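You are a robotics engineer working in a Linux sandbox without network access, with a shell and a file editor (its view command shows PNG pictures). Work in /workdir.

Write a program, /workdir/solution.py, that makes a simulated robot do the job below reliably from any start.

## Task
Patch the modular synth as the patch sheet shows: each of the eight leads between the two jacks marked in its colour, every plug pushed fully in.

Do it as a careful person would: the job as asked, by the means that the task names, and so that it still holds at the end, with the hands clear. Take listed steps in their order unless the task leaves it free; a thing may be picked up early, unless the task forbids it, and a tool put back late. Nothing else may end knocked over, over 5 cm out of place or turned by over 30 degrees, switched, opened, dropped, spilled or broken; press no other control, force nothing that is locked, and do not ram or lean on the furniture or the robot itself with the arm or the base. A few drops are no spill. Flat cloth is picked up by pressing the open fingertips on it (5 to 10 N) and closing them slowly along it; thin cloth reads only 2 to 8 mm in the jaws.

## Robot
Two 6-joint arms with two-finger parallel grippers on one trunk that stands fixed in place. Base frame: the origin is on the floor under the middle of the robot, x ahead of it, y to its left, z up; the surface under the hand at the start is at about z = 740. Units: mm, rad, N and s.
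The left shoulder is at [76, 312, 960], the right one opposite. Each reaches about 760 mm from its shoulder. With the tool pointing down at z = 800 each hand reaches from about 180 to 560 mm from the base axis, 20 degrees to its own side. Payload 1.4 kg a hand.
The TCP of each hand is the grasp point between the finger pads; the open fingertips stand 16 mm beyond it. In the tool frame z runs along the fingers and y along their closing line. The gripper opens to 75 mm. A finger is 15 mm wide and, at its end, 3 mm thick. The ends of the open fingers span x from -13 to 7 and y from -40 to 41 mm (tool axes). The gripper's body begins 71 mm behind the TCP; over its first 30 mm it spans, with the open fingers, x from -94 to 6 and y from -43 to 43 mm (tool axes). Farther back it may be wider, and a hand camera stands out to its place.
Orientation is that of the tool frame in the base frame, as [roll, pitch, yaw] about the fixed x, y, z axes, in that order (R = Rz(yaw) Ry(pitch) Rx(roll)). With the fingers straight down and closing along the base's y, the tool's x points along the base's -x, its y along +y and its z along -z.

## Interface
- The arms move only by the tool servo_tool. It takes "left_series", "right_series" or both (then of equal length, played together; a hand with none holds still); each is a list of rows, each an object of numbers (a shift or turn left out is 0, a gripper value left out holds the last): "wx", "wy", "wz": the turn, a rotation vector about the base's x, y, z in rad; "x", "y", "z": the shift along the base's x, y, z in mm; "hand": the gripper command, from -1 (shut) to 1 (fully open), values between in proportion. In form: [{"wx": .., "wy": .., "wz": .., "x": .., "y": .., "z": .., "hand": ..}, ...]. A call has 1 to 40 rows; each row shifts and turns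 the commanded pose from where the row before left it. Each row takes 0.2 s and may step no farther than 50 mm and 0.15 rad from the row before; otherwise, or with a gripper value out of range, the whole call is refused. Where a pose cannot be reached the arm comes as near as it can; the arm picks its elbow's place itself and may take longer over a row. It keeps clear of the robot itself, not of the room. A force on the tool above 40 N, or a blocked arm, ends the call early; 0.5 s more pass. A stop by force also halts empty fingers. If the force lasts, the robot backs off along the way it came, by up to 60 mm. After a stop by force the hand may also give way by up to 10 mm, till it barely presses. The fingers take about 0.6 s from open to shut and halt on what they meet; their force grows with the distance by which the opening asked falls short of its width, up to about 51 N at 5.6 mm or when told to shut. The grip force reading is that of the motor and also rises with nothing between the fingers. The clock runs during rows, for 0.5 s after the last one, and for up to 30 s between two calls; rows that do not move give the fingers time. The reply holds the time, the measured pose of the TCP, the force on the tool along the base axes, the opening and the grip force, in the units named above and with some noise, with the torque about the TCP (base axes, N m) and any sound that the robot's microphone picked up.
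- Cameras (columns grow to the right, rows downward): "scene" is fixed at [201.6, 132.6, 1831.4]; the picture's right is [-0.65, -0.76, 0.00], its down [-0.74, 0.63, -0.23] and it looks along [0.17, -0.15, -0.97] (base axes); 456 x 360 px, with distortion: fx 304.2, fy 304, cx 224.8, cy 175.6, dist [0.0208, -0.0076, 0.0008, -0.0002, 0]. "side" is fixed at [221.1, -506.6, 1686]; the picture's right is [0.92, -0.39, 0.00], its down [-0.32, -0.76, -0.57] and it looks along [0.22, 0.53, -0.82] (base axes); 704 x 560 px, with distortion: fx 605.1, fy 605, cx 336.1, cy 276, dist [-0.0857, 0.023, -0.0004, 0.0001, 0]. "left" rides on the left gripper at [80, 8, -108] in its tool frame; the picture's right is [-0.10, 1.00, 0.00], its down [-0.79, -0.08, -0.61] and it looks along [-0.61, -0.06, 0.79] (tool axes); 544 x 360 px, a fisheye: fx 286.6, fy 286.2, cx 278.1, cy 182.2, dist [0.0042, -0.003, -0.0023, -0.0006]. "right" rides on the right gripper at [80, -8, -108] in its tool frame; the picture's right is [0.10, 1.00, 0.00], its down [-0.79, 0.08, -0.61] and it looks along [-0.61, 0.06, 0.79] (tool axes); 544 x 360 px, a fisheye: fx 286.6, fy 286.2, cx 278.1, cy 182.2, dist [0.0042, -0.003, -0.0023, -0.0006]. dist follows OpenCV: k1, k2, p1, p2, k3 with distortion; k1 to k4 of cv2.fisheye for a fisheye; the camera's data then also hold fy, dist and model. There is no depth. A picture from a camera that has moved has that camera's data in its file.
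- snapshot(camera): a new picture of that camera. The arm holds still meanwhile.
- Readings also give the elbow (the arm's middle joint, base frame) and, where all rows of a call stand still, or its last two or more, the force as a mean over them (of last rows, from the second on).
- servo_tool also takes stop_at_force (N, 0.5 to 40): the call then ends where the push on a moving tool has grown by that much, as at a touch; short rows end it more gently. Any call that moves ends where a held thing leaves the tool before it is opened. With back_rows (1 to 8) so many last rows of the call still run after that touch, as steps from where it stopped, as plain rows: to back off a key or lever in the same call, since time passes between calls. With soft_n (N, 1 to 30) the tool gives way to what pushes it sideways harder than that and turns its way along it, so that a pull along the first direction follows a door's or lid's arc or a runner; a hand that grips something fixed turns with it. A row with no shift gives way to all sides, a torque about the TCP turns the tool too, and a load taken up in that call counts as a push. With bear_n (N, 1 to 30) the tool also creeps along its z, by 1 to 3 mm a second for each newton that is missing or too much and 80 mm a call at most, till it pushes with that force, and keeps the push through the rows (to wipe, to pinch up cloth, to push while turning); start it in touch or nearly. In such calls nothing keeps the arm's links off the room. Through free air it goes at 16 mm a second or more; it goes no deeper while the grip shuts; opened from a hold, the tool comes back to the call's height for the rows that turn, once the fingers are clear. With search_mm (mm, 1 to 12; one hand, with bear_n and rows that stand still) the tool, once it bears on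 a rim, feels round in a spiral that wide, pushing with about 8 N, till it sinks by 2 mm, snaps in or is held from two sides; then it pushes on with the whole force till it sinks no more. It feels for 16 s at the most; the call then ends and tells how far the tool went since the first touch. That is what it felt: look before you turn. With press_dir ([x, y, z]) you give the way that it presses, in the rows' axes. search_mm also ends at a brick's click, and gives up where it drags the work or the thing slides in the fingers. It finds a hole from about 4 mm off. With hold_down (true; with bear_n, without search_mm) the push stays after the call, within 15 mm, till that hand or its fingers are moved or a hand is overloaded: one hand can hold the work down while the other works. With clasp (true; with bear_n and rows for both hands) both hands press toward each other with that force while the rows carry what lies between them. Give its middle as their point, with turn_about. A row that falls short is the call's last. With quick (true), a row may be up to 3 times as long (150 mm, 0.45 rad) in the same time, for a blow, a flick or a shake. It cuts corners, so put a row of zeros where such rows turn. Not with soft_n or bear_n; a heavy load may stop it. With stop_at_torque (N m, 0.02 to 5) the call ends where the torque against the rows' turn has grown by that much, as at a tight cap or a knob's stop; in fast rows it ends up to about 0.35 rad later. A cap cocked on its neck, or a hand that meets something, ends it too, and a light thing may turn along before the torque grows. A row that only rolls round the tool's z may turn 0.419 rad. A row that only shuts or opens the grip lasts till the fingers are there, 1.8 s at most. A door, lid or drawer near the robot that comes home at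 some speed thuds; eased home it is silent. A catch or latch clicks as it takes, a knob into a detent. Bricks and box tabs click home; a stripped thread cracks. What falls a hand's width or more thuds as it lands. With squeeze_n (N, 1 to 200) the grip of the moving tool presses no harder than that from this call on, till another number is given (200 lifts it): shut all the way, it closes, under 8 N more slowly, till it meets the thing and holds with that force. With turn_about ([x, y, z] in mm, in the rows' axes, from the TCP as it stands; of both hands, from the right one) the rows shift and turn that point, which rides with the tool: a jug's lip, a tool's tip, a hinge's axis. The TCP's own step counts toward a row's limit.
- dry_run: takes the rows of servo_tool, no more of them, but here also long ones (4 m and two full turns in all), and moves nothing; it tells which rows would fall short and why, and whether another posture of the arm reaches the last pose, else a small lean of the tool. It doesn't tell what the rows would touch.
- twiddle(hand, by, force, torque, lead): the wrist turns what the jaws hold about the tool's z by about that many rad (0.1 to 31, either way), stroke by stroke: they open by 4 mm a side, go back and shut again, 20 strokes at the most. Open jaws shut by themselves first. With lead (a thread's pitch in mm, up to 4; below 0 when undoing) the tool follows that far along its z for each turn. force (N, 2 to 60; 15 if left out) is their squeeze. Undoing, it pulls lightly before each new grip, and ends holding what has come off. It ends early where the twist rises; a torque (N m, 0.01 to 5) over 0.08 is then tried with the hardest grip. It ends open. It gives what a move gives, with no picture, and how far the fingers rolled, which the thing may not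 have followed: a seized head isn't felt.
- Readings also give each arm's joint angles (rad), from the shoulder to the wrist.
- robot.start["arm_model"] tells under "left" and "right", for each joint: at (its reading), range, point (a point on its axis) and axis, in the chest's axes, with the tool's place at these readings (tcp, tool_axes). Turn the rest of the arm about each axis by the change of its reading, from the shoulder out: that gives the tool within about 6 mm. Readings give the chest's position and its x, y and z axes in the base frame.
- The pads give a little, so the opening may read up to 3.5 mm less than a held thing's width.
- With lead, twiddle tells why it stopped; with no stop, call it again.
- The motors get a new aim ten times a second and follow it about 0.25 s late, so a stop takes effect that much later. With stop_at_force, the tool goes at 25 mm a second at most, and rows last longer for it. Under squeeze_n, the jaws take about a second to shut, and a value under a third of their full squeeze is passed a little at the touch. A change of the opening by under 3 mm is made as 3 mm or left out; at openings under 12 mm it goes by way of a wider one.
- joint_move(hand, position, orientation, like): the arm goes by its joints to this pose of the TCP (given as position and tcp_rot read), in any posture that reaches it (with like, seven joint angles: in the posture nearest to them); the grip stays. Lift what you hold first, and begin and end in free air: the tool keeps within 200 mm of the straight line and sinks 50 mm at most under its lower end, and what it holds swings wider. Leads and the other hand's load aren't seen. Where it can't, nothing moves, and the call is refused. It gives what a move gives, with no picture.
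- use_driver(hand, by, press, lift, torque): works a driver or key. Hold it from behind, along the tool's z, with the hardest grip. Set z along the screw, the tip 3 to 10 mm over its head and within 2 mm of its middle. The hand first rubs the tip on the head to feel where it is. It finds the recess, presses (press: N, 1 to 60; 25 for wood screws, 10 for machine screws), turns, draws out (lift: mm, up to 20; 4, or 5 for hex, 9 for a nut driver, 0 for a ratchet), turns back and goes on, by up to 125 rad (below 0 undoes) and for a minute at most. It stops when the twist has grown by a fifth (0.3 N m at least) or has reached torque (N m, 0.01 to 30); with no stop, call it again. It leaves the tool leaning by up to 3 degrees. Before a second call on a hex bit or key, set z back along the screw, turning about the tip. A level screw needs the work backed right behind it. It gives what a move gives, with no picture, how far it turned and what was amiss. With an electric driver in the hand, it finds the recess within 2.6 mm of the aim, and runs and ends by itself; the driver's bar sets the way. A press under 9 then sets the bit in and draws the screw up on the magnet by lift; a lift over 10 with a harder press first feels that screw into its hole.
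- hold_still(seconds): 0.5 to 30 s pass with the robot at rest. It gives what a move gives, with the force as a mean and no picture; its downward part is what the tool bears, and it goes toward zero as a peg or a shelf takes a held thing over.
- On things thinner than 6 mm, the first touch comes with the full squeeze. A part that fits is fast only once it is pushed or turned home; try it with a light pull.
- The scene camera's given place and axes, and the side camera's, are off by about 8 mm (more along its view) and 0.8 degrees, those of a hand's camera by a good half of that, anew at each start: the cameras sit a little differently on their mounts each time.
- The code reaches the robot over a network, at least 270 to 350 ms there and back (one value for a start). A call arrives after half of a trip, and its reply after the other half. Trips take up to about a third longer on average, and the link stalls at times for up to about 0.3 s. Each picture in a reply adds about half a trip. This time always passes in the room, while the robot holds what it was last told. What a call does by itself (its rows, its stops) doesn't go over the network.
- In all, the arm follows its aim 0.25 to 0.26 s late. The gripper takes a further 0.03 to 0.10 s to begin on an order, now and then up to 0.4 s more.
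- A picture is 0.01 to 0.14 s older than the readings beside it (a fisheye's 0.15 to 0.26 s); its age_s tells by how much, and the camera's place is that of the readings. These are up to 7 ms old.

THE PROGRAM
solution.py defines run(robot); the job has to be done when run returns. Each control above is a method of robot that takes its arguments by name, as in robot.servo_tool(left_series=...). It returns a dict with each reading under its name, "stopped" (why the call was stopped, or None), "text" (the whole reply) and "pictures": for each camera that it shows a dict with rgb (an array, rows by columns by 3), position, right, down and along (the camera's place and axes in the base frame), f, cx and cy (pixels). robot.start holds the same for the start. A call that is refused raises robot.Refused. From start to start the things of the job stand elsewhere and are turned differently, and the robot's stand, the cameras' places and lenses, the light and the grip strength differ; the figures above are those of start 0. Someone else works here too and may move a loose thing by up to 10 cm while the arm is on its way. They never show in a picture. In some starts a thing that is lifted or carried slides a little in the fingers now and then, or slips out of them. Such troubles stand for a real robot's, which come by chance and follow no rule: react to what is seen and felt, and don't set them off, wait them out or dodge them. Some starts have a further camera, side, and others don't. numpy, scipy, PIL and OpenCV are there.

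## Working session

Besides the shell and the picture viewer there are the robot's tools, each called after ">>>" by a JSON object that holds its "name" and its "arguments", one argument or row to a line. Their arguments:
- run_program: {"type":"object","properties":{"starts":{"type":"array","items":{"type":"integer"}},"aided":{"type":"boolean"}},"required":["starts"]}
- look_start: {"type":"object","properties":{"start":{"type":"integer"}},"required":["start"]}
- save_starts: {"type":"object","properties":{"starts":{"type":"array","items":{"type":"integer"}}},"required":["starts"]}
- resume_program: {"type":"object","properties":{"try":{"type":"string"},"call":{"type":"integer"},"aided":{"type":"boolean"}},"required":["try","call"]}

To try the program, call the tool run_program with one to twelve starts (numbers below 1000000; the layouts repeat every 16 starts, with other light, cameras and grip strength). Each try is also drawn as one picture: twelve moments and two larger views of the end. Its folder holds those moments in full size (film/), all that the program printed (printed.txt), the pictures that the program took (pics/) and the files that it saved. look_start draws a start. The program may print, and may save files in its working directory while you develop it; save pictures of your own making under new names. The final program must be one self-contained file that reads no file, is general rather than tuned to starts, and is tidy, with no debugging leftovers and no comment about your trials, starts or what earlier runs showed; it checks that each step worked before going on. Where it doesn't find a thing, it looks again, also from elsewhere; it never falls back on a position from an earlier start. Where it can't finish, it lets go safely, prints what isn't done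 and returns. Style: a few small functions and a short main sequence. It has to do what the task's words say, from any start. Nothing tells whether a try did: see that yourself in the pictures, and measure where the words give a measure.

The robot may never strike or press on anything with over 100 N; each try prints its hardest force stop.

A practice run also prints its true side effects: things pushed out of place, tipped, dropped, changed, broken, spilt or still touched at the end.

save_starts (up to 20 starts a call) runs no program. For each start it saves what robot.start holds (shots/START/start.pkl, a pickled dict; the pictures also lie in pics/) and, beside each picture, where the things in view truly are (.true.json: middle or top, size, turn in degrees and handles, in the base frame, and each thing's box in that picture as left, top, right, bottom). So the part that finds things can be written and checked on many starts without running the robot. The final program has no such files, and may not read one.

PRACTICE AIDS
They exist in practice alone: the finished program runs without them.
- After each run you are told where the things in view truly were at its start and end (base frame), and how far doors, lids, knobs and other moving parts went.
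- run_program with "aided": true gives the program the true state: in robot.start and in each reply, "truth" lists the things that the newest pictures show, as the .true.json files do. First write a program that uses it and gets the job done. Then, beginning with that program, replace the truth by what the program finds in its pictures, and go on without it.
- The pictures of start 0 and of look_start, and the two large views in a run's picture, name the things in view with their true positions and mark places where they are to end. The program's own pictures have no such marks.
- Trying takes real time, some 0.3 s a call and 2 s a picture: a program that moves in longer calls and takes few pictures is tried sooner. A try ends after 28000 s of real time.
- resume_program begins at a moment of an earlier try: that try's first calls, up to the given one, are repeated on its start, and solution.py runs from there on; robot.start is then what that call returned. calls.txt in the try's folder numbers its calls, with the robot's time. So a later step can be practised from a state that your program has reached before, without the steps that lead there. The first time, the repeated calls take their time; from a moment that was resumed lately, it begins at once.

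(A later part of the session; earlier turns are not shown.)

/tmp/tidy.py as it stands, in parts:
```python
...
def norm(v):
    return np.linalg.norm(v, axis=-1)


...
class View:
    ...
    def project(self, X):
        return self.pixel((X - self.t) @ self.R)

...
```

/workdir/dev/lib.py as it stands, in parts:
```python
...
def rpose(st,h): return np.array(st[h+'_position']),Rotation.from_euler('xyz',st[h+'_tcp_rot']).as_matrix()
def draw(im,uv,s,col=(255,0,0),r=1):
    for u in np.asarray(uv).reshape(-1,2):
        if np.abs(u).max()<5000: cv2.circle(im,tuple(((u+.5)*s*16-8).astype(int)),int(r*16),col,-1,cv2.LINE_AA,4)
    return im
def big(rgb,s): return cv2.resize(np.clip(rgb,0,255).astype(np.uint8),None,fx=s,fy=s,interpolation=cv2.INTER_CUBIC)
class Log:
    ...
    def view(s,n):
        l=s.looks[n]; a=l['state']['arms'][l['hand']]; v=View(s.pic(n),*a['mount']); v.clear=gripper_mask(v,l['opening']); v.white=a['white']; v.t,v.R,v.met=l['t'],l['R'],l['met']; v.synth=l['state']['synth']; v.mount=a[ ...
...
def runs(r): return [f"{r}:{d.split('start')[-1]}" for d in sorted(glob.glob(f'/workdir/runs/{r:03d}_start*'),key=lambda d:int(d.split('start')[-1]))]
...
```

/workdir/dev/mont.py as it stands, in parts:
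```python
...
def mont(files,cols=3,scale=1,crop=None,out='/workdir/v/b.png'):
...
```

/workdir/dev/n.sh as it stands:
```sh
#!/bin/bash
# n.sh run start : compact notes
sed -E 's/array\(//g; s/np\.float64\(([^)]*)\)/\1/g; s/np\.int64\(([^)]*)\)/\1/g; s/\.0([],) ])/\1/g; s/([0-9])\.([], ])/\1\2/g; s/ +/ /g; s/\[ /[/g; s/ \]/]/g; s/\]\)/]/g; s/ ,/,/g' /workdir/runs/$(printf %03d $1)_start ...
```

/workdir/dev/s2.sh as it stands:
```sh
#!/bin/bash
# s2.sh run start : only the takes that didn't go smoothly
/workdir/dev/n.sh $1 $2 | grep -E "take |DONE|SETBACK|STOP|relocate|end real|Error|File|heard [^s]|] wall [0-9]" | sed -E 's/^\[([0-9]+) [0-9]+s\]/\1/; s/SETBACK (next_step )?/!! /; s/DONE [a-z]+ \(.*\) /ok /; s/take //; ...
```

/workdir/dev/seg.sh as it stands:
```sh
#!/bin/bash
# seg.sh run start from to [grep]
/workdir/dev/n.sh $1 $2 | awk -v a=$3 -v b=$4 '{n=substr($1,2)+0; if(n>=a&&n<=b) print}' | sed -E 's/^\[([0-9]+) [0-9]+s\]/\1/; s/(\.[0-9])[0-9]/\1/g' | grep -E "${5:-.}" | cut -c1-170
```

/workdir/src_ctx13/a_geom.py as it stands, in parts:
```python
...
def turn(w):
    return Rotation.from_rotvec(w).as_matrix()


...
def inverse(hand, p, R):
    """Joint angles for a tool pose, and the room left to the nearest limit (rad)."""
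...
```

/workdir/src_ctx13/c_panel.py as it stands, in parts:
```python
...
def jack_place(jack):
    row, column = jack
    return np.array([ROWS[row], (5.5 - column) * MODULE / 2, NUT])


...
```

View /workdir/v/b.png

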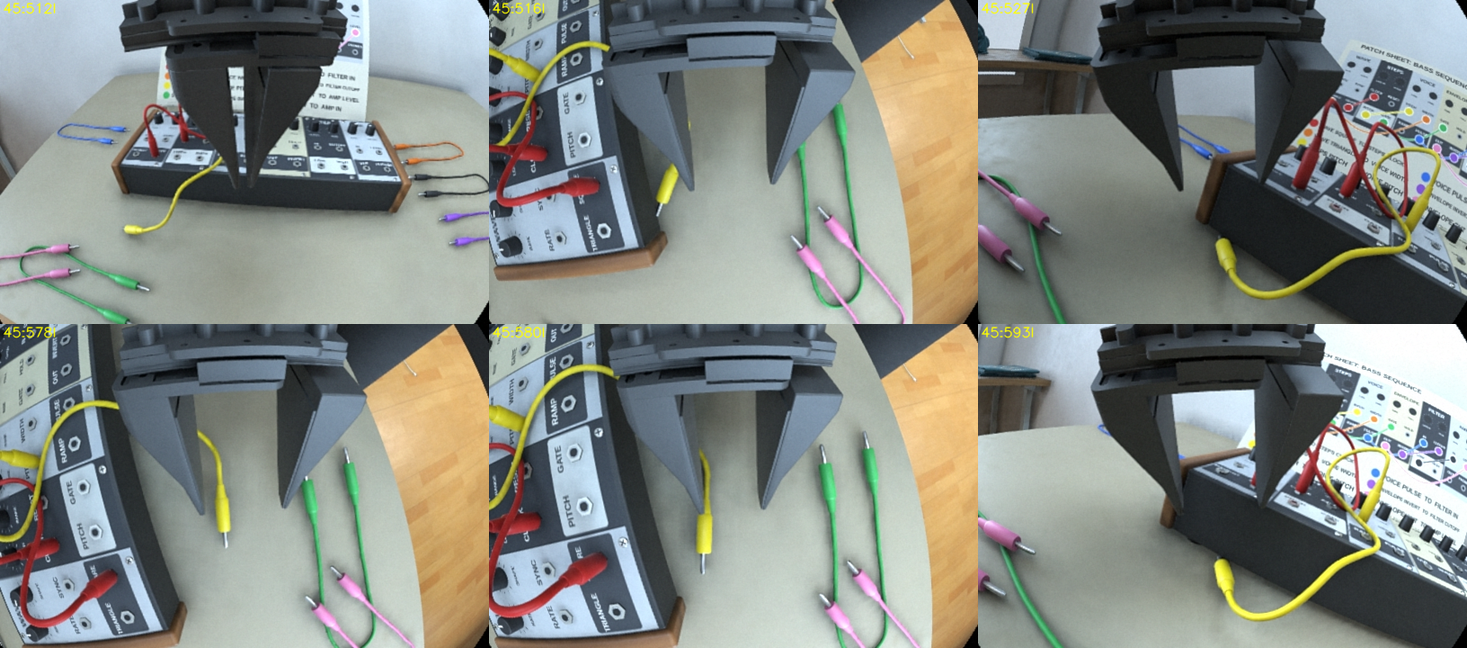

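```bash
cd /workdir/dev; python t97.py 30 | head -14; echo; python t97.py 33; for s in 43 44 48 50 53 57 62; do echo "== $s"; ./s2.sh 33 $s; done
```

```text
twist 0-10             n=147 ok=0.82 smooth=0.65 slant=54.6±6.3 {'cannot be brought to t': 2, 'did not snap in': 1, 'does not stand in its ': 3, 'the grip is too shallo': 1, 'the hole was not found': 2, 'was missed': 17}
twist 10-28            n= 27 ok=0.74 smooth=0.37 slant=59.2±9.0 {'cannot be brought to t': 3, 'did not snap in': 1, 'the grip is too shallo': 1, 'was missed': 2}
twist 28-60            n= 27 ok=0.56 smooth=0.19 slant=61.6±4.7 {'cannot be brought to t': 1, 'did not snap in': 3, 'does not stand in its ': 3, 'the grip is too shallo': 1, 'the hole was not found': 2, 'was missed': 2}
tilt -9-1              n= 33 ok=0.94 smooth=0.79 slant=51.6±2.4 {'does not stand in its ': 2}
tilt 1-3               n= 48 ok=0.98 smooth=0.79 slant=54.9±1.7 {'did not snap in': 1}
tilt 3-5               n= 36 ok=0.92 smooth=0.69 slant=57.1±1.5 {'did not snap in': 1, 'does not stand in its ': 1, 'the hole was not found': 1}
tilt 5-7               n= 22 ok=0.95 smooth=0.55 slant=59.2±1.2 {'did not snap in': 1}
tilt 7-9               n= 15 ok=0.87 smooth=0.47 slant=61.7±1.8 {'does not stand in its ': 2}
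tilt 9-20              n= 15 ok=0.73 smooth=0.13 slant=65.7±2.5 {'cannot be brought to t': 1, 'did not snap in': 2, 'does not stand in its ': 1}
d1 3-4                 n= 15 ok=0.53 smooth=0.00 slant=61.2±5.5 {'did not snap in': 2, 'does not stand in its ': 5}
d1 4-5                 n= 12 ok=0.83 smooth=0.33 slant=62.2±3.4 {'did not snap in': 2}
d1 5-6                 n= 10 ok=1.00 smooth=0.40 slant=59.6±3.3 {}
d1 6-7                 n= 40 ok=1.00 smooth=0.68 slant=57.0±2.4 {}
d1 7-20                n= 90 ok=0.98 smooth=0.83 slant=54.9±3.4 {'did not snap in': 1, 'does not stand in its ': 1}

twist 0-10             n=135 ok=0.90 smooth=0.78 slant=55.6±5.9 {'a move was stopped': 2, 'cannot be brought to t': 3, 'did not snap in': 1, 'the grip is too shallo': 2, 'the hole was not found': 2, 'the lead did not stay ': 1, 'was missed': 3}
twist 10-28            n= 28 ok=0.82 smooth=0.68 slant=58.6±5.6 {'cannot be brought to t': 1, 'the grip is too shallo': 1, 'the hole was not found': 1, 'the lead did not stay ': 1, 'was missed': 1}
twist 28-60            n= 24 ok=0.71 smooth=0.29 slant=65.9±7.8 {'a move was stopped': 1, 'cannot be brought to t': 5, 'was missed': 1}
tilt -9-1              n= 34 ok=0.94 smooth=0.79 slant=49.3±6.6 {'the hole was not found': 1, 'the lead did not stay ': 1}
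tilt 1-3               n= 44 ok=0.95 smooth=0.86 slant=54.9±1.0 {'a move was stopped': 1, 'did not snap in': 1}
tilt 3-5               n= 39 ok=1.00 smooth=0.87 slant=57.3±1.2 {}
tilt 5-7               n= 21 ok=1.00 smooth=0.71 slant=59.5±1.2 {}
tilt 7-9               n= 13 ok=1.00 smooth=0.69 slant=62.2±1.1 {}
tilt 9-20              n= 19 ok=0.74 smooth=0.42 slant=67.7±4.4 {'cannot be brought to t': 4, 'the hole was not found': 1}
d1 6-7                 n= 41 ok=1.00 smooth=0.71 slant=58.4±4.3 {}
d1 7-20                n=120 ok=0.98 smooth=0.84 slant=55.9±5.1 {'a move was stopped': 1, 'did not snap in': 1}
slope 0-5              n=103 ok=0.87 smooth=0.71 slant=57.7±6.2 {'a move was stopped': 2, 'cannot be brought to t': 5, 'did not snap in': 1, 'the hole was not found': 1, 'the lead did not stay ': 2, 'was missed': 2}
slope 5-15             n=  7 ok=0.71 smooth=0.57 slant=61.6±9.0 {'cannot be brought to t': 1, 'the hole was not found': 1}
slope 15-26            n= 13 ok=0.85 smooth=0.69 slant=59.7±11.7 {'cannot be brought to t': 2}
slope 26-90            n= 64 ok=0.86 smooth=0.70 slant=55.9±6.4 {'a move was stopped': 1, 'cannot be brought to t': 1, 'the grip is too shallo': 3, 'the hole was not found': 1, 'was missed': 3}
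== 43
168 yellow R 1.4 [-49 -217];183 heard thud;231 ok;240 relocate yellow R;269 yellow R 0.2 [-88 -100];282 !! cannot be brought to the jack as it is ;537 green L 1.6 [-58 241];669 ok;1025 black R 0.8 [93 -161];1165 ok;1245 pink L 1.11 [-92 371];1353 ok False;1464 !! the lead was not found;1578 !! the lead was not found;1590 pink R 0.6 [-16 6];1600 !! was missed;1607 pink R 0.6 [-20 16];1619 !! the grip is too shallow;1635 pink R 0.6 [-74 -68];1675 STOP  3 (right hand): the held thing L th;1675 !! nudge [] a move was stopped;1704 !! the lead did not stay in the fingers;1791 end real 6699.15;
== 44
245 yellow R 0.2 [-34 -5];351 ok False;491 green R 1.6 [-36 239];594 ok False;598 relocate green R;624 green R 0.3 [-65 -92];802 ok;847 relocate blue L;1218 relocate black R;1245 black R 1.10 [-90 103];1407 ok;1489 relocate pink L;1584 end real 6199.93;
== 48
246 relocate yellow L;929 black R 0.8 [97 -218];1040 ok;1194 relocate pink R;1221 relocate pink R;1248 relocate pink R;1276 relocate pink R;1302 pink R 0.6 [-68 -106];1412 ok;1413 end real 5741.88;
== 50
582 blue L 1.8 [107 360];705 ok;1015 relocate black R;1178 relocate pink L;1206 pink L 1.11 [-78 79];1297 heard pop;1300 ok False;1318 !! does not stand in its jack;1330 pink R 1.11 [-33 -66];1343 !! was missed;1414 end real 5617.02;
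== 53
253 yellow L 0.2 [-60 102];264 !! was missed;273 relocate yellow L;371 relocate orange R;470 orange L 0.0 [-69 44];581 !! cannot be brought to the jack as it is ;1168 black R 1.10 [-17 -4];1172 !! is no longer there;1199 relocate black R;1203 !! is no longer there;1232 relocate black L;1237 !! is no longer there;1319 black L 1.10 [199 71];1324 !! is no longer there;1384 relocate black R;1388 !! is no longer there;1415 relocate black L;1420 !! is no longer there;1436 relocate black R;1607 pink R 1.11 [-78 -83];1620 !! cannot be brought to the jack as it is;1713 end real 6223.06;
== 57
255 yellow L 0.2 [-41 90];444 ok;447 orange R 1.5 [150 -247];549 ok;862 blue R 0.5 [-56 11];964 ok False;1102 black R 0.8 [44 -227];1196 !! cannot be brought to the jack as it is;1441 pink R 0.6 [-43 -80];1468 !! cannot be brought to the jack as it is;1544 end real 6028.3;
== 62
104 red L 0.1 [-64 -82];233 ok;376 relocate orange R;474 orange R 0.0 [-33 15];486 !! the grip is too shallow;572 green L 1.6 [58 280];681 ok False;1199 pink L 0.6 [-60 298];1314 !! did not snap in;1410 relocate pink R;1436 pink R 0.6 [-50 -58];1611 ok False;1612 end real 6705.25;
```

```bash
cd /workdir; dev/seg.sh 33 45 305 496 "found|take|SETBACK|STOP|heard|opening|side|push|plan" | sed 's/ \[\]$//; s/cmd.*felt//' | cut -c1-100
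```

```text
309 found yellow [([422, 288, 747], 102, 10, 0.8)] [] None
309 take yellow left (0, 2) [-75 117]
320 opening 8.6 tip [14.0 0 27.0] slant 54.2 cost 3.2 way [0 0 -1] short 4.4 26 twist -20.3
322 plan (0, 2) left az -7.1 lean 52.2 cost 0.5 eye 29.5
335 side 0.0 0.4 1 -4.9 12 0.4
335 plan (0, 2) left az -7.1 lean 54.2 cost 7.5 eye 24.4
342 push True [1.3 0.1 1.2]  [0.1 -0.2 6.3] 0
344 push True [1.3 0.1 1.2]  [-3.2 0.7 12.1] 0
359 push True [2.1 -0.9 0.9]  [-5 0.7 8.2] 0
361 push True [1.8 -0.8 1.0]  [-1.5 0.7 11.4] 0
376 push True [-0.8 0.1 0.9]  [1.2 0.3 4.5] 0
378 push True [-0.5 -1.3 -0.1]  [1.6 -1 6.6] 0
380 push True [-0.1 -1.6 -2.1]  [7.2 -1.7 4.7] 0
382 push True [-0.1 -1.6 -3.3]  [4.3 -1.4 13.2] 0
384 push True [0.9 -1.7 -4.6]  [13.8 -3.5 9.2] 0
386 push True [1.2 -4.4 -5.4]  [10.1 -1.6 7.1] 0
388 push False [1.8 -3.1 -4.6]  [8 -1.8 5.7] 0
390 push True [-1.1 -10.5 -5.8]  [11.9 -1.8 -1] 1
395 plan (0, 2) left az -7.1 lean 54.2 cost 7.5 eye 24.4
408 side 0.3 0.4 2 -0.2 0 0.6
408 plan (0, 2) left az -7.1 lean 54.2 cost 7.3 eye 24.6
419 push True [0.4 0.4 1.0]  [-2.2 0.3 9.8] 0
430 push True [1.0 0.6 1.0]  [0.9 -0.6 5.6] 0
432 push True [0.9 0.7 1.0]  [-4.7 0.5 11.7] 0
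445 push True [-0.6 -1.6 -1.2]  [2.3 0.4 2.6] 0
447 push True [-1.0 -1.7 -2.7]  [-0.3 0.3 8.3] 0
449 push True [-2.6 -2.2 -4.4]  [7.9 -1.9 3.5] 0
451 push True [-8.6 1.0 -5.3]  [10.7 -2.5 5.4] 0
466 push True [2.9 0.5 1.1]  [1.8 -1.4 4.7] 0
468 push True [2.9 0.4 1.1]  [-0.1 0.5 10.8] 0
481 push True [-1.4 -0.9 -0.1]  [2.4 -0.7 3.3] 0
483 push True [-0.8 -1.5 -1.1]  [4.4 -1.3 4] 0
485 push True [-1.1 -1.6 -3.1]  [5.9 0.3 5.6] 0
487 push True [-0.5 -1.7 -4.8]  [11.5 -1.8 4.9] 0
489 push True [-1.8 -8.1 -5.2]  [16.1 -3.4 3.4] 0
495 SETBACK next_step ['yellow'] the hole was not found
```

```bash
cd /workdir/dev; cat > t107.py <<'E'
from lib import *
L=Log(sys.argv[1]); ims=[]
for n in map(int,sys.argv[2].split(',')):
    v=L.view(n); X=v.synth[0]+np.array([jack_place((r,c)) for r in (0,1) for c in range(12)])@v.synth[1].T
    im=draw(big(v.rgb,1),v.project(X),1,(0,255,255),1.5)[::-1,::-1][60:330].copy()
    ims.append(cv2.putText(im,f'{n} met {v.met} eye {((v.t-v.synth[0])@v.synth[1])[2]:.0f}',(2,14),0,.5,(255,0,0),1,cv2.LINE_AA))
    print(n,v.met,L.looks[n]['moved'])
mont(ims,3)
E
python t107.py 33:45 382,384,386,390,451,489; sed -n '/^def register/,/^def /p' ../src/c_panel.py
```

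```text
382 185 [ 2.85 -0.84  3.75]
384 151 [ 1.89 -0.39  0.13]
386 126 [-0.55 -0.71 -0.64]
390 140 [-1.97 -5.26 -2.49]
451 143 [-5.38  5.46  1.55]
489 144 [-1.98 -6.5   0.52]
def register(view, frame, shift, lean, scale=1.0):
    """Moves the view's camera to where the panel in that frame says it is; tells whether that worked.

    The edges are fitted from one beginning after another, till most of them are met."""
    place, axes = frame
    t0, R0 = view.t, view.R
    X, tone = panel_regions()
    used = (X[:, 2] == 0) | (scale == 1)
    points, along, lighter = panel_edges((t0 - place) @ axes / scale)
    edges = place + scale * points @ axes.T, along @ axes.T, lighter @ axes.T
    fit_regions(view, place + scale * X[used] @ axes.T, tone[used], view.t + 130 * view.R[:, 2], shift, lean)
    starts = [(view.t, view.R, ()), (t0, R0, (14, 10)), (t0 + 5 * UP, R0, ())]
    starts += [(t0 + RNG.normal(0, 3, 3), R0 @ turn(RNG.normal(0, 0.02, 3)), (10,)) for _ in range(20)]
    best = -np.inf, 0, 0, t0, R0
    for i, (view.t, view.R, wider) in enumerate(starts):
        met, seen = map(np.sum, fit_edges(view, *edges, shift, lean, (*wider, 6, 4, 3, 2, 2)))
        best = max(best, (met - norm(view.t - t0), met, seen, view.t, view.R), key=lambda fit: fit[0])
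        if i > 0 and (best[1] > 0.68 * best[2] or best[2] < 70):
            break
    _, view.met, seen, view.t, view.R = best
    if view.met < max(70, 0.4 * seen, min(7 * norm(view.t - t0), 120)):
        view.t, view.R, view.met = t0, R0, 0
    return view.met > 0


def locate_panel(view, xs, height, slope=0.0, scale=1.0):
```

View /workdir/v/b.png

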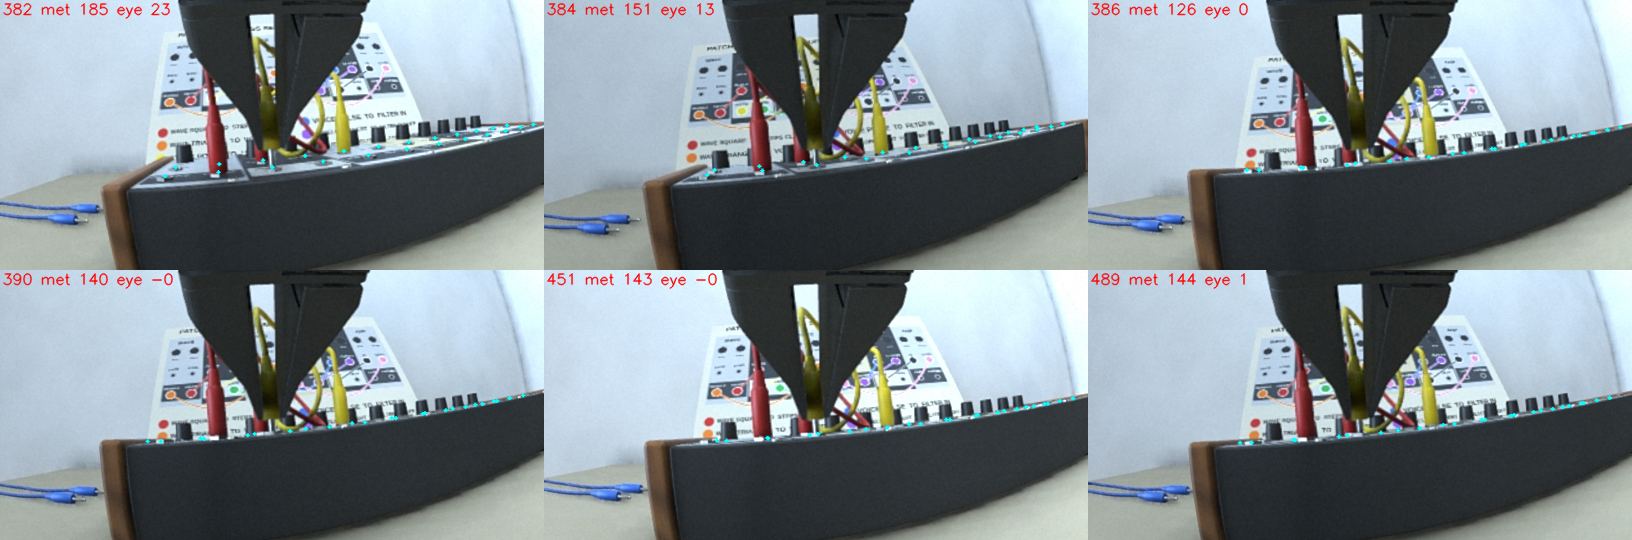

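```bash
cd /workdir; f(){ echo "== $1"; dev/seg.sh 33 $1 $2 $3 "take|SETBACK|STOP|heard|opening|side|push|foot|regrip|upright|DONE|after|found" | sed 's/ \[\]$//; s/cmd.*felt//; s/push True/p/; s/push False/F/' | cut -c1-70 | tr '\n' ';'; echo; }; f 50 1206 1345; f 62 1235 1320; f 62 1500 1612
```

```text
== 50
1206 found pink [([418, 69, 744], 110, 0, 0.9)] [] None;1206 take pink left (1, 11) [-78 79];1219 opening 8.2 tip [13.3 0 26.6] slant 53.9 cost 4.9 way [0 0 -1] sh;1234 side 4.1 0.6 1 -3.9 10.5 0.2;1241 p [0.4 0.0 -2.3]  [1.2 -1.5 6.8] 0;1243 p [0.4 0.0 -3.4]  [-0.9 -1.1 11.6] 0;1245 p [-0.3 -0.0 -5.9]  [4.8 -3.5 10.7] 0;1247 F [-1.3 0.1 -8.2]  [5.6 -1.4 12.5] 0;1251 upright 44.0;1254 regrip [-5.0 0.9 0.2];1256 regrip [-1.3 1.7 -2.3];1258 regrip [0.6 -0.4 0.7];1261 p [1.6 -1.0 -7.0]  [1.1 -2.1 6.3] 0;1263 p [1.6 -0.9 -7.4]  [2.1 -1.3 11] 0;1264 heard snap;1265 after [-1.3 1.3 -16.4] [-0.2 0.5 15.8];1269 foot (1, 11) 0 0.0;1272 regrip [-0.6 0.0 -0.1];1275 p [-1.0 0.1 -7.2]  [1.9 -2.3 6.4] 0;1277 F [-3.2 -0.5 -7.3]  [-0.9 1.5 8] 0;1279 p [-1.0 0.1 -7.2]  [-0.3 1.3 12.6] 0;1281 p [-1.8 0.3 -7.3]  [1.9 -2.4 15.1] 1;1283 p [-1.2 0.1 -7.4]  [1.7 -1.3 19] 2;1285 p [0.0 -0.0 -7.7]  [4.1 -1.8 20.9] 3;1287 p [-1.1 0.0 -7.8]  [7.6 -6.1 20.9] 4;1289 p [-0.8 0.0 -7.8]  [4.8 -0.8 22.7] 5;1291 F [9.2 -5.2 10.9]  [-1.1 -1.2 11.3] 6;1293 F [4.5 -5.5 12.3]  [3.8 -1.6 2.4] 7;1295 F [-0.8 -4.2 13.2]  [5.9 -3.6 1.4] 8;1297 heard pop;1300 DONE pink (1, 11) False;1309 foot (0, 1) 132 1.0;1309 foot (0, 7) 132 0.989900115172866;1309 foot (1, 2) 132 1.0;1309 foot (1, 5) 132 1.0;1309 foot (0, 0) 132 1.0;1309 foot (1, 11) 132 0.0;1309 foot (1, 11) 190 0.0;1309 foot (1, 11) 144 0.0;1309 foot (1, 11) 0 0.0;1309 foot (0, 3) 132 0.606166653372288;1309 foot (1, 8) 132 0.0;1309 foot (1, 8) 190 1.0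;1309 foot (1, 4) 132 0.911689614051395;1309 foot (0, 6) 132 1.0;1309 foot (0, 2) 132 0.970730238707409;1309 foot (0, 5) 132 0.694193159404074;1309 foot (1, 10) 132 0.0;1309 foot (1, 10) 190 1.0;1309 foot (1, 6) 132 0.886393182077862;1309 foot (0, 8) 132 0.85;1309 foot (1, 9) 132 1.0;1314 upright 20.0;1317 regrip [-1.0 0.2 1.1];1318 SETBACK next_step ['pink'] the plug does not stand in its jack;1330 found pink [([451, -79, 744], -81, 0, 0.7)] [] None;1330 take pink right (1, 11) [-33 -66];1343 opening 3.5 tip [17.4 0 27.6] slant 57.5 cost 4.9 way [0.3 0.1 -0;1343 SETBACK next_step ['pink'] the plug was missed;
== 62
1235 p [-0.3 0.7 -2.7]  [1.9 -1.5 3.9] 0;1237 p [0.0 0.8 -6.4]  [1.5 -2.7 4.1] 0;1239 p [0.5 0.8 -7.9]  [-0.3 -0.4 14.2] 0;1243 upright 26.0;1246 regrip [-12.2 3.6 -5.1];1248 regrip [-10.0 2.6 -5.1];1250 regrip [-8.6 2.0 -4.6];1252 regrip [-7.0 1.0 -3.3];1256 p [-2.2 2.0 -11.1]  [-5 -2.6 4.9] 0;1258 p [-2.3 1.9 -11.0]  [-8.4 3.4 4.7] 0;1260 p [-2.4 2.0 -11.1]  [-5.2 -0.1 2.6] 0;1262 p [-2.3 1.9 -11.1]  [2.7 -4.4 8.4] 0;1264 p [-2.6 2.1 -11.1]  [-2.2 -0.1 4] 1;1266 p [-2.4 1.9 -11.3]  [5 -4 10.4] 2;1268 p [-2.0 1.7 -11.8]  [1.3 -4.5 14.4] 3;1270 p [-2.4 1.9 -11.8]  [2 -1.3 14.6] 4;1272 p [-2.7 2.2 -11.8]  [3 -2.9 13.8] 5;1278 regrip [-3.2 -2.3 -2.1];1280 regrip [-3.0 -2.2 -1.2];1282 regrip [-2.4 -2.0 -1.0];1284 regrip [-2.1 -1.7 -1.6];1288 p [-0.0 -0.1 -10.4]  [-8.6 -4.7 -0.3] 0;1290 p [-0.0 -0.0 -10.3]  [-8.6 0.3 -0.7] 0;1292 p [-0.1 -0.1 -10.3]  [2 -7 1.9] 0;1294 p [-0.0 -0.0 -10.3]  [-3.3 -0.5 3.4] 0;1296 p [-0.4 0.1 -10.3]  [-0.9 -2 1.5] 1;1298 p [-0.1 -0.0 -10.3]  [5.4 -6.4 8.4] 2;1300 p [0.2 -0.2 -10.5]  [2.6 -5 13.7] 3;1302 p [-0.1 -0.0 -10.5]  [2.9 -2.1 13.2] 4;1304 p [-0.3 0.0 -10.7]  [0.9 -1.8 14.5] 5;1306 p [-0.0 -0.0 -11.1]  [3.8 -3 17.7] 6;1308 p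 [0.2 -0.3 -11.5]  [5 -5.3 20.5] 7;1312 foot (0, 6) 99 0.0;1314 SETBACK next_step ['pink'] the plug did not snap in;
== 62
1500 p [3.4 1.3 0.6]  [-0.1 1.7 4.8] 0;1502 p [4.3 0.8 -0.7]  [6.8 2.7 2.6] 0;1504 p [3.7 0.6 -0.6]  [2.7 1.8 12.1] 0;1517 p [-0.9 -0.0 0.1]  [-5.9 -4.2 10.9] 0;1535 side 0.4 0.8 1 1.9 -4.5 0.4;1548 p [-0.8 -0.6 -0.4]  [-0.5 0 3.9] 0;1550 p [-0.0 -0.3 -1.9]  [4.6 3.3 4] 0;1552 p [0.4 -0.2 -4.4]  [4.6 1.4 8.6] 0;1554 p [-0.0 -0.4 -6.5]  [10 6 4.9] 0;1558 upright 20.0;1561 regrip [-2.0 0.1 4.1];1563 regrip [-0.8 0.7 -0.0];1566 p [-0.2 0.0 -7.2]  [0.3 0.8 7.1] 0;1568 p [-0.2 0.1 -8.3]  [-3.1 -1.2 9.5] 0;1570 p [-0.3 0.0 -8.7]  [0 -0.5 16.3] 0;1572 p [-1.6 -0.7 -8.8]  [-1.7 -0.5 20.3] 1;1573 heard snap;1574 after [-4.7 -1.4 -16.6] [0.1 1.1 24];1578 foot (0, 6) 156 0.390237020777847;1581 regrip [-1.2 -1.2 -1.0];1583 regrip [-0.6 -1.4 -1.5];1585 regrip [-0.5 -1.0 -1.3];1588 p [-0.6 -0.1 -9.6]  [0.7 0.6 3.1] 0;1590 p [-0.6 -0.1 -9.6]  [2 1.3 8.2] 0;1592 p [-0.7 -0.2 -9.6]  [-1.3 -1.6 11.9] 0;1594 p [-1.6 -0.7 -9.3]  [-2.9 -0.7 15.8] 1;1596 p [-1.2 -0.1 -9.7]  [1.3 0.4 19.1] 2;1598 p [-0.2 -0.3 -9.7]  [-0.3 -0.1 23.2] 3;1600 p [-0.6 -0.1 -9.9]  [-0.1 -1.2 24.1] 4;1602 p [-1.9 -0.6 -9.9]  [1.8 0.4 23.8] 5;1604 p [-1.5 -0.3 -10.1]  [2.3 0.8 26.3] 6;1606 p [-0.0 0.1 -10.4]  [2.3 2 31.7] 7;1611 DONE pink (0, 6) False;
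```

```bash
cd /workdir; for s in 43 44 45 47 48 50 53 57 62; do dev/n.sh 33 $s | grep -E " foot " | awk -v s=$s '{v=$NF+0; if(v<0.85) printf "%s:%s%s%s=%.2f ",s,substr($1,2),$4,$5,v}'; done; echo; f(){ echo "== $1"; dev/seg.sh 33 $1 $2 $3 "take|SETBACK|STOP|heard|opening|side|push|foot|upright|DONE|after|found" | sed 's/ \[\]$//; s/cmd.*felt//; s/push True/p/; s/push False/F/' | cut -c1-70 | tr '\n' ';'; echo; }; f 43 1290 1710
```

```text
43:437(1,5)=0.14 43:1318(1,11)=0.00 44:563(1,6)=0.58 44:800(0,3)=0.82 45:1188(1,9)=0.80 45:1257(0,7)=0.55 47:673(0,3)=0.80 48:755(0,5)=0.00 48:925(0,7)=0.84 50:834(1,9)=0.00 50:1269(1,11)=0.00 50:1309(1,11)=0.00 50:1309(1,11)=0.00 50:1309(1,11)=0.00 50:1309(1,11)=0.00 50:1309(0,3)=0.68 50:1309(1,8)=0.00 50:1309(0,5)=0.70 50:1309(1,10)=0.00 57:930(0,5)=0.00 62:649(1,6)=0.00 62:751(0,3)=0.80 62:1312(0,6)=0.00 62:1578(0,6)=0.39 
== 43
1293 upright 38.0;1306 p [-0.9 -0.0 -9.7]  [2.8 -4.5 3.1] 0;1308 p [-1 -0.0 -10.0]  [-2.5 3.3 8.3] 0;1310 p [-0.9 0 -11.5]  [0.6 -2 13.4] 0;1312 p [-1.0 -0.0 -12.3]  [0.6 -0.8 18.1] 0;1313 heard snap;1314 after [-3.6 2.2 -23.5] [2.8 0.6 22.4];1318 foot (1, 11) 0 0.0;1328 F [-1.3 -0.2 -9.4]  [2.6 -3.3 5.4] 0;1330 p [-0.7 -0.2 -9.4]  [2.7 -2.9 8.9] 0;1332 p [0.8 -0.4 -9.8]  [1.2 -1.4 11.8] 0;1334 p [-0.8 -0.1 -9.4]  [-0.6 2.4 14.3] 1;1336 p [0.5 -1.0 -9.5]  [11.2 -8.9 8.3] 2;1338 p [0.7 -0.5 -9.6]  [6 -2.8 10.3] 3;1340 F [-1.1 2.2 -11.6]  [4.4 -2.5 13.8] 4;1342 p [-1.6 0.2 -9.9]  [3.9 -1.4 18.3] 5;1344 F [-11.8 2.8 -7.8]  [9.3 -9.4 16.4] 6;1346 F [-4.9 -3.6 2.7]  [-5.5 5.2 8] 7;1348 F [-13.6 -1.9 5]  [4.7 -4.3 -0.7] 8;1353 DONE pink (1, 11) False;1364 found pink [] [] None;1374 found pink [] [] None;1386 found pink [] [] None;1394 found pink [] [] None;1402 found pink [] [] None;1410 found pink [] [] None;1420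 found pink [] [] pink;1428 found pink [] [] pink;1440 found pink [] [] pink;1448 found pink [] [] pink;1456 found pink [] [] pink;1464 found pink [] [] pink;1464 SETBACK next_step ['pink'] the lead was not found;1474 found pink [] [] None;1482 found pink [] [] None;1494 found pink [] [] None;1502 found pink [] [] None;1512 found pink [] [] None;1520 found pink [] [] None;1530 found pink [] [] pink;1540 found pink [] [] pink;1552 found pink [] [] pink;1560 found pink [] [] pink;1570 found pink [] [] pink;1578 found pink [] [] pink;1578 SETBACK next_step ['pink'] the lead was not found;1590 found pink [([511, -192, 766], -143, 60, 0.6)] [] None;1590 take pink right (0, 6) [-16 6];1600 opening 7 tip [15.9 0 30.3] slant 52.1 cost 3.4 way [0.8 0.1 -0.4;1600 SETBACK next_step ['pink'] the plug was missed;1607 found pink [([505, -183, 765], -142, 46, 0.8)] [] None;1607 take pink right (0, 6) [-20 16];1618 opening 7.3 tip [15.3 0 30.2] slant 59.6 cost 6.2 way [0.7 0 -0.6;1619 SETBACK next_step ['pink'] the grip is too shallow;1635 found pink [([463, -274, 744], -115, 0, 0.8)] [] None;1635 take pink right (0, 6) [-74 -68];1648 opening 7.5 tip [17.2 0 29.2] slant 54.3 cost 3.7 way [-0 0 -1] s;1663 side 0.7 0.5 1 5.6 -4.5 0.4;1674 p [-0.6 -0.2 -0.3]  [-1.6 -0.8 5.5] 0;1675 STOP stopped in row 3 (right hand): the held thing left the tool;;1675 SETBACK nudge [] a move was stopped;1685 p [-12.5 -6.0 -14.5]  [-0.2 0.7 1] 0;1698 p [-16.5 -8 -15.0]  [-2.3 -1.8 0.6] 0;1704 SETBACK next_step ['pink'] the lead did not stay in the fingers;
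```

```bash
cd /workdir/dev; grep -n "Q_LOW\|Q_HIGH" ../src/a_geom.py | head -3; cat > t108.py <<'E'
# commanded joints during presses
from lib import *
def track(L,h,a,b):
    p,R=rpose(L.calls[a]['r'],h)
    for n in range(a+1,b):
        c=L.calls[n]
        if c['name']!='servo_tool': continue
        for w in c['kw'].get(h+'_series') or []:
            p=p+[w.get(k,0) for k in 'xyz']; R=turn(np.array([w.get(k,0) for k in ('wx','wy','wz')],float))@R
        q,m=inverse(h,p,R); pm,Rm=rpose(c['r'],h); qm,mm=inverse(h,pm,Rm)
        print(n,'cmd',q,m.round(2),'meas',qm,pm,np.array(c['r'][h+'_force']),c['r'][h+'_opening'],c['r'].get('heard') or '')
if __name__=='__main__':
    track(Log(sys.argv[1]),sys.argv[2],int(sys.argv[3]),int(sys.argv[4]))
E
python t108.py 33:50 left 1273 1299; python t108.py 33:43 left 1326 1352;  python t108.py 33:62 left 1254 1274
```

```text
73:Q_LOW = np.array([-2.583, -1.535, 0.035, -1.535, 0.035, -2.059])
74:Q_HIGH = np.array([3.019, 2.059, 3.054, 1.535, 3.106, 2.059])
113:    return q, np.minimum(np.minimum(q - Q_LOW, Q_HIGH - q).min(-1), (264 + forearm - span) / 100)
1274 cmd [0.81 1.16 0.86 0.43 1.83 0.24] 0.25 meas [0.81 1.15 0.87 0.37 1.85 0.24] [ 525.7 -138.4  812.3] [ 1.9 -2.3  6.4] 8.2 
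1276 cmd [0.82 1.21 0.79 0.55 1.88 0.31] 0.19 meas [0.82 1.18 0.8  0.43 1.89 0.3 ] [ 523.6 -139.4  810.9] [-0.9  1.5  8. ] 8.2 
1278 cmd [0.81 1.19 0.87 0.54 1.81 0.23] 0.25 meas [0.81 1.16 0.87 0.38 1.85 0.24] [ 523.5 -136.   807.9] [-0.3  1.3 12.6] 8.2 
1280 cmd [0.82 1.29 0.65 0.82 1.85 0.31] 0.11 meas [0.82 1.26 0.64 0.59 1.88 0.32] [ 521.1 -136.2  806.5] [ 1.9 -2.4 15.1] 8.2 
1282 cmd [0.81 1.18 0.92 0.64 1.8  0.23] 0.3 meas [0.81 1.15 0.9  0.37 1.85 0.25] [ 519.5 -134.3  803.1] [ 1.7 -1.3 19. ] 8.2 
1284 cmd [0.84 1.17 0.99 0.62 1.88 0.28] 0.36 meas [0.83 1.13 0.96 0.3  1.92 0.28] [ 517.5 -134.4  799.5] [ 4.1 -1.8 20.9] 8.2 
1286 cmd [0.81 1.2  0.91 0.75 1.78 0.23] 0.29 meas [0.81 1.16 0.9  0.38 1.84 0.25] [ 517.2 -132.3  795.6] [ 7.6 -6.1 20.9] 8.2 
1288 cmd [0.82 1.3  0.69 0.96 1.83 0.31] 0.13 meas [0.82 1.26 0.68 0.57 1.88 0.31] [ 516.6 -133.   795.4] [ 4.8 -0.8 22.7] 8.2 
1290 cmd [0.81 1.23 0.89 0.84 1.76 0.23] 0.27 meas [0.8  1.15 0.89 0.36 1.83 0.27] [ 526.1 -136.8  809.9] [-1.1 -1.2 11.3] 8.2 
1292 cmd [0.84 1.29 0.78 1.   1.85 0.28] 0.19 meas [0.83 1.19 0.79 0.45 1.9  0.28] [ 521.3 -138.5  810.4] [ 3.8 -1.6  2.4] 8.2 
1294 cmd [0.81 1.32 0.72 1.11 1.74 0.23] 0.15 meas [0.8  1.21 0.71 0.56 1.79 0.28] [ 517.5 -135.9  811.5] [ 5.9 -3.6  1.4] 8.2 
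1296 cmd [0.8  1.21 0.71 0.56 1.79 0.28] 0.14 meas [0.79 1.47 0.27 0.61 1.87 0.27] [ 561.5 -150.7  811.5] [-5.4  8.4 -2.4] 8.2 
1297 cmd [0.79 1.47 0.27 0.61 1.87 0.27] 0.0 meas [0.79 1.46 0.24 0.53 1.9  0.26] [ 578.2 -161.4  838.4] [-5.3  6.9  7.3] 8.2 pop
1298 cmd [0.79 1.46 0.24 0.53 1.9  0.26] 0.0 meas [0.8  1.46 0.24 0.3  1.86 0.29] [ 596.  -197.9  877.3] [-0.6  1.4  2. ] 8.2 
1327 cmd [0.82 1.15 0.85 0.57 1.84 0.43] 0.23 meas [0.82 1.15 0.82 0.54 1.86 0.44] [ 503.8 -132.6  812.2] [ 2.6 -3.3  5.4] 8.1 
1329 cmd [0.83 1.18 0.79 0.64 1.88 0.51] 0.19 meas [0.83 1.17 0.77 0.59 1.9  0.5 ] [ 501.8 -134.   811. ] [ 2.7 -2.9  8.9] 8.1 
1331 cmd [0.82 1.16 0.86 0.6  1.82 0.43] 0.25 meas [0.82 1.15 0.83 0.53 1.87 0.44] [ 501.8 -132.8  809.4] [ 1.2 -1.4 11.8] 8.1 
1333 cmd [0.82 1.28 0.61 0.86 1.83 0.52] 0.09 meas [0.82 1.27 0.56 0.76 1.87 0.51] [ 501.1 -132.3  808.6] [-0.6  2.4 14.3] 8.1 
1335 cmd [0.82 1.07 1.09 0.6  1.8  0.43] 0.45 meas [0.82 1.05 1.06 0.33 1.85 0.43] [ 497.9 -129.1  805.9] [11.2 -8.9  8.3] 8.4 
1337 cmd [0.85 1.14 0.96 0.7  1.9  0.49] 0.33 meas [0.84 1.11 0.93 0.45 1.94 0.5 ] [ 497.8 -131.6  805.8] [ 6.  -2.8 10.3] 8.1 
1339 cmd [0.83 1.18 0.86 0.8  1.81 0.42] 0.25 meas [0.83 1.15 0.83 0.55 1.87 0.45] [ 497.6 -129.3  803.5] [ 4.4 -2.5 13.8] 8.1 
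1341 cmd [0.83 1.3  0.61 1.04 1.83 0.51] 0.09 meas [0.83 1.29 0.55 0.79 1.88 0.52] [ 497.3 -129.2  803.4] [ 3.9 -1.4 18.3] 8.1 
1343 cmd [0.83 1.01 1.24 0.66 1.8  0.42] 0.63 meas [0.83 0.99 1.2  0.29 1.84 0.45] [ 479.6 -118.4  801.2] [ 9.3 -9.4 16.4] 8.4 
1345 cmd [0.86 1.06 1.16 0.71 1.9  0.49] 0.53 meas [0.86 1.03 1.11 0.33 1.96 0.46] [ 485.8 -127.4  809. ] [-5.5  5.2  8. ] 8.4 
1347 cmd [0.84 1.09 1.1  0.88 1.79 0.42] 0.47 meas [0.83 1.03 1.06 0.43 1.84 0.46] [ 480.1 -125.   811.5] [ 4.7 -4.3 -0.7] 8.4 
1349 cmd [0.83 1.03 1.06 0.43 1.84 0.46] 0.42 meas [0.83 1.19 0.82 0.33 1.94 0.43] [ 532.5 -154.1  813.2] [-11.5  16.4  -5.9] 8.1 
1350 cmd [0.83 1.19 0.82 0.33 1.94 0.43] 0.22 meas [0.83 1.49 0.33 0.4  1.98 0.39] [ 570.4 -177.   806.2] [-2.7  8.  -6.7] 8.4 
1351 cmd [0.83 1.49 0.33 0.4  1.98 0.39] 0.0 meas [0.83 1.52 0.26 0.4  2.   0.37] [ 576.2 -179.6  812.9] [-4.9  8.7 -5.9] 8.1 
1255 cmd [ 0.7   1.04  0.95  0.68  1.56 -0.05] 0.33 meas [ 0.69  1.03  0.96  0.64  1.55 -0.05] [500.7 -66.2 820.2] [-5.  -2.6  4.9] 8.4 
1257 cmd [0.71 1.05 0.95 0.74 1.59 0.03] 0.32 meas [0.7  1.03 0.97 0.64 1.6  0.  ] [498.7 -67.1 819.2] [-8.4  3.4  4.7] 8.4 
1259 cmd [ 0.7   1.07  0.94  0.85  1.52 -0.04] 0.32 meas [ 0.69  1.04  0.94  0.67  1.55 -0.05] [498.5 -65.7 818.7] [-5.2 -0.1  2.6] 8.4 
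1261 cmd [0.71 1.08 0.96 0.9  1.56 0.04] 0.33 meas [0.71 1.03 0.96 0.66 1.6  0.01] [495.4 -65.6 817.7] [ 2.7 -4.4  8.4] 8.4 
1263 cmd [ 0.7   1.16  0.79  1.05  1.5  -0.03] 0.19 meas [ 0.7   1.1   0.82  0.78  1.55 -0.03] [496.2 -65.8 818. ] [-2.2 -0.1  4. ] 8.4 
1265 cmd [0.72 1.1  0.95 0.96 1.55 0.05] 0.33 meas [0.71 1.03 0.96 0.67 1.61 0.02] [493.2 -65.6 816.1] [ 5.  -4.  10.4] 8.4 
1267 cmd [ 0.7   1.03  1.13  0.8   1.49 -0.03] 0.5 meas [ 0.7   0.96  1.13  0.51  1.55 -0.05] [492.8 -63.6 813.5] [ 1.3 -4.5 14.4] 8.4 
1269 cmd [0.72 1.1  0.99 0.95 1.53 0.05] 0.36 meas [0.71 1.02 0.99 0.64 1.59 0.01] [491.9 -65.9 813.9] [ 2.  -1.3 14.6] 8.4 
1271 cmd [ 0.71  1.18  0.82  1.13  1.49 -0.03] 0.22 meas [ 0.7   1.1   0.82  0.79  1.56 -0.03] [492.8 -65.  813.5] [ 3.  -2.9 13.8] 8.4 
1273 cmd [ 0.7   1.1   0.82  0.79  1.56 -0.03] 0.21 meas [ 0.69  1.1   0.82  0.76  1.56 -0.03] [501.4 -67.5 819.7] [-11.5   2.6   2.7] 8.4 
```

```bash
cd /workdir/dev; python - <<'E'
from lib import *
for r,ns in (('33:50',(1286,1288,1290,1292,1294,1296)),('33:43',(1341,1343,1345,1347))):
  L=Log(r); t=0
  for n in ns:
    c=L.calls[n]; q=c['r']; print(n,round(q['time']-L.calls[n-1]['r']['time'],1),[k for k in q if not k.startswith(('left','right','chest'))],q['left_joint angles'],q['left_moment'],np.array([[w.get(k,0) for k in 'x y z wx wy wz'.split()] for w in c['kw']['left_series']]).sum(0))
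  print(L.calls[ns[2]]['r']['text'][-300:])
E
cat > t109.py <<'E'
# overshoot of relax: how far the hand is from where the press began
from lib import *
for r in [x for a in sys.argv[1].split(',') for x in runs(int(a))]:
    L=Log(r); ns=sorted(L.calls)
    for n in ns:
        c=L.calls[n]
        if c['name']!='servo_tool' or n+2 not in L.calls or n-2 not in L.calls: continue
        h=[k for k in c['kw'] if k.endswith('series')][0][:-7]
        ls=[len(L.calls[k]['kw'].get(h+'_series',[])) if L.calls[k]['name']=='servo_tool' else 0 for k in (n,n+1,n+2)]
        if ls!=[5,2,1] or 'hand' in L.calls[n+2]['kw'][h+'_series'][0]: continue
        S=[np.array([[w.get(a,0) for a in 'x y z wx wy wz'.split()] for w in L.calls[k]['kw'][h+'_series']]).sum(0) for k in (n,n+1,n+2)]
        print(r,n,h,*[f'{norm(s[:3]):.0f} {norm(s[3:]):.2f}' for s in S])
E
python t109.py 30,33 > /tmp/rel.txt; wc -l /tmp/rel.txt; awk '$8>6' /tmp/rel.txt; awk '{b=int($5*20)/20; n[b]++; if($8>6) k[b]++} END{for(b in n) print b,n[b],k[b]+0}' /tmp/rel.txt | sort -n | tr '\n' ';'
```

```text
855 /tmp/rel.txt
33:40 1470 right 79 0.31 18 0.07 16 0.07
33:43 1349 left 147 0.57 60 0.20 45 0.12
33:50 640 left 34 0.12 34 0.11 36 0.12
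33:50 1296 left 172 0.68 46 0.15 33 0.11
0 11 0;0.05 22 0;0.1 149 1;0.15 246 0;0.2 279 0;0.25 104 0;0.3 22 1;0.35 11 0;0.4 6 0;0.45 3 0;0.55 1 1;0.65 1 1;Traceback (most recent call last):
  File "<stdin>", line 5, in <module>
KeyError: 'time'
```

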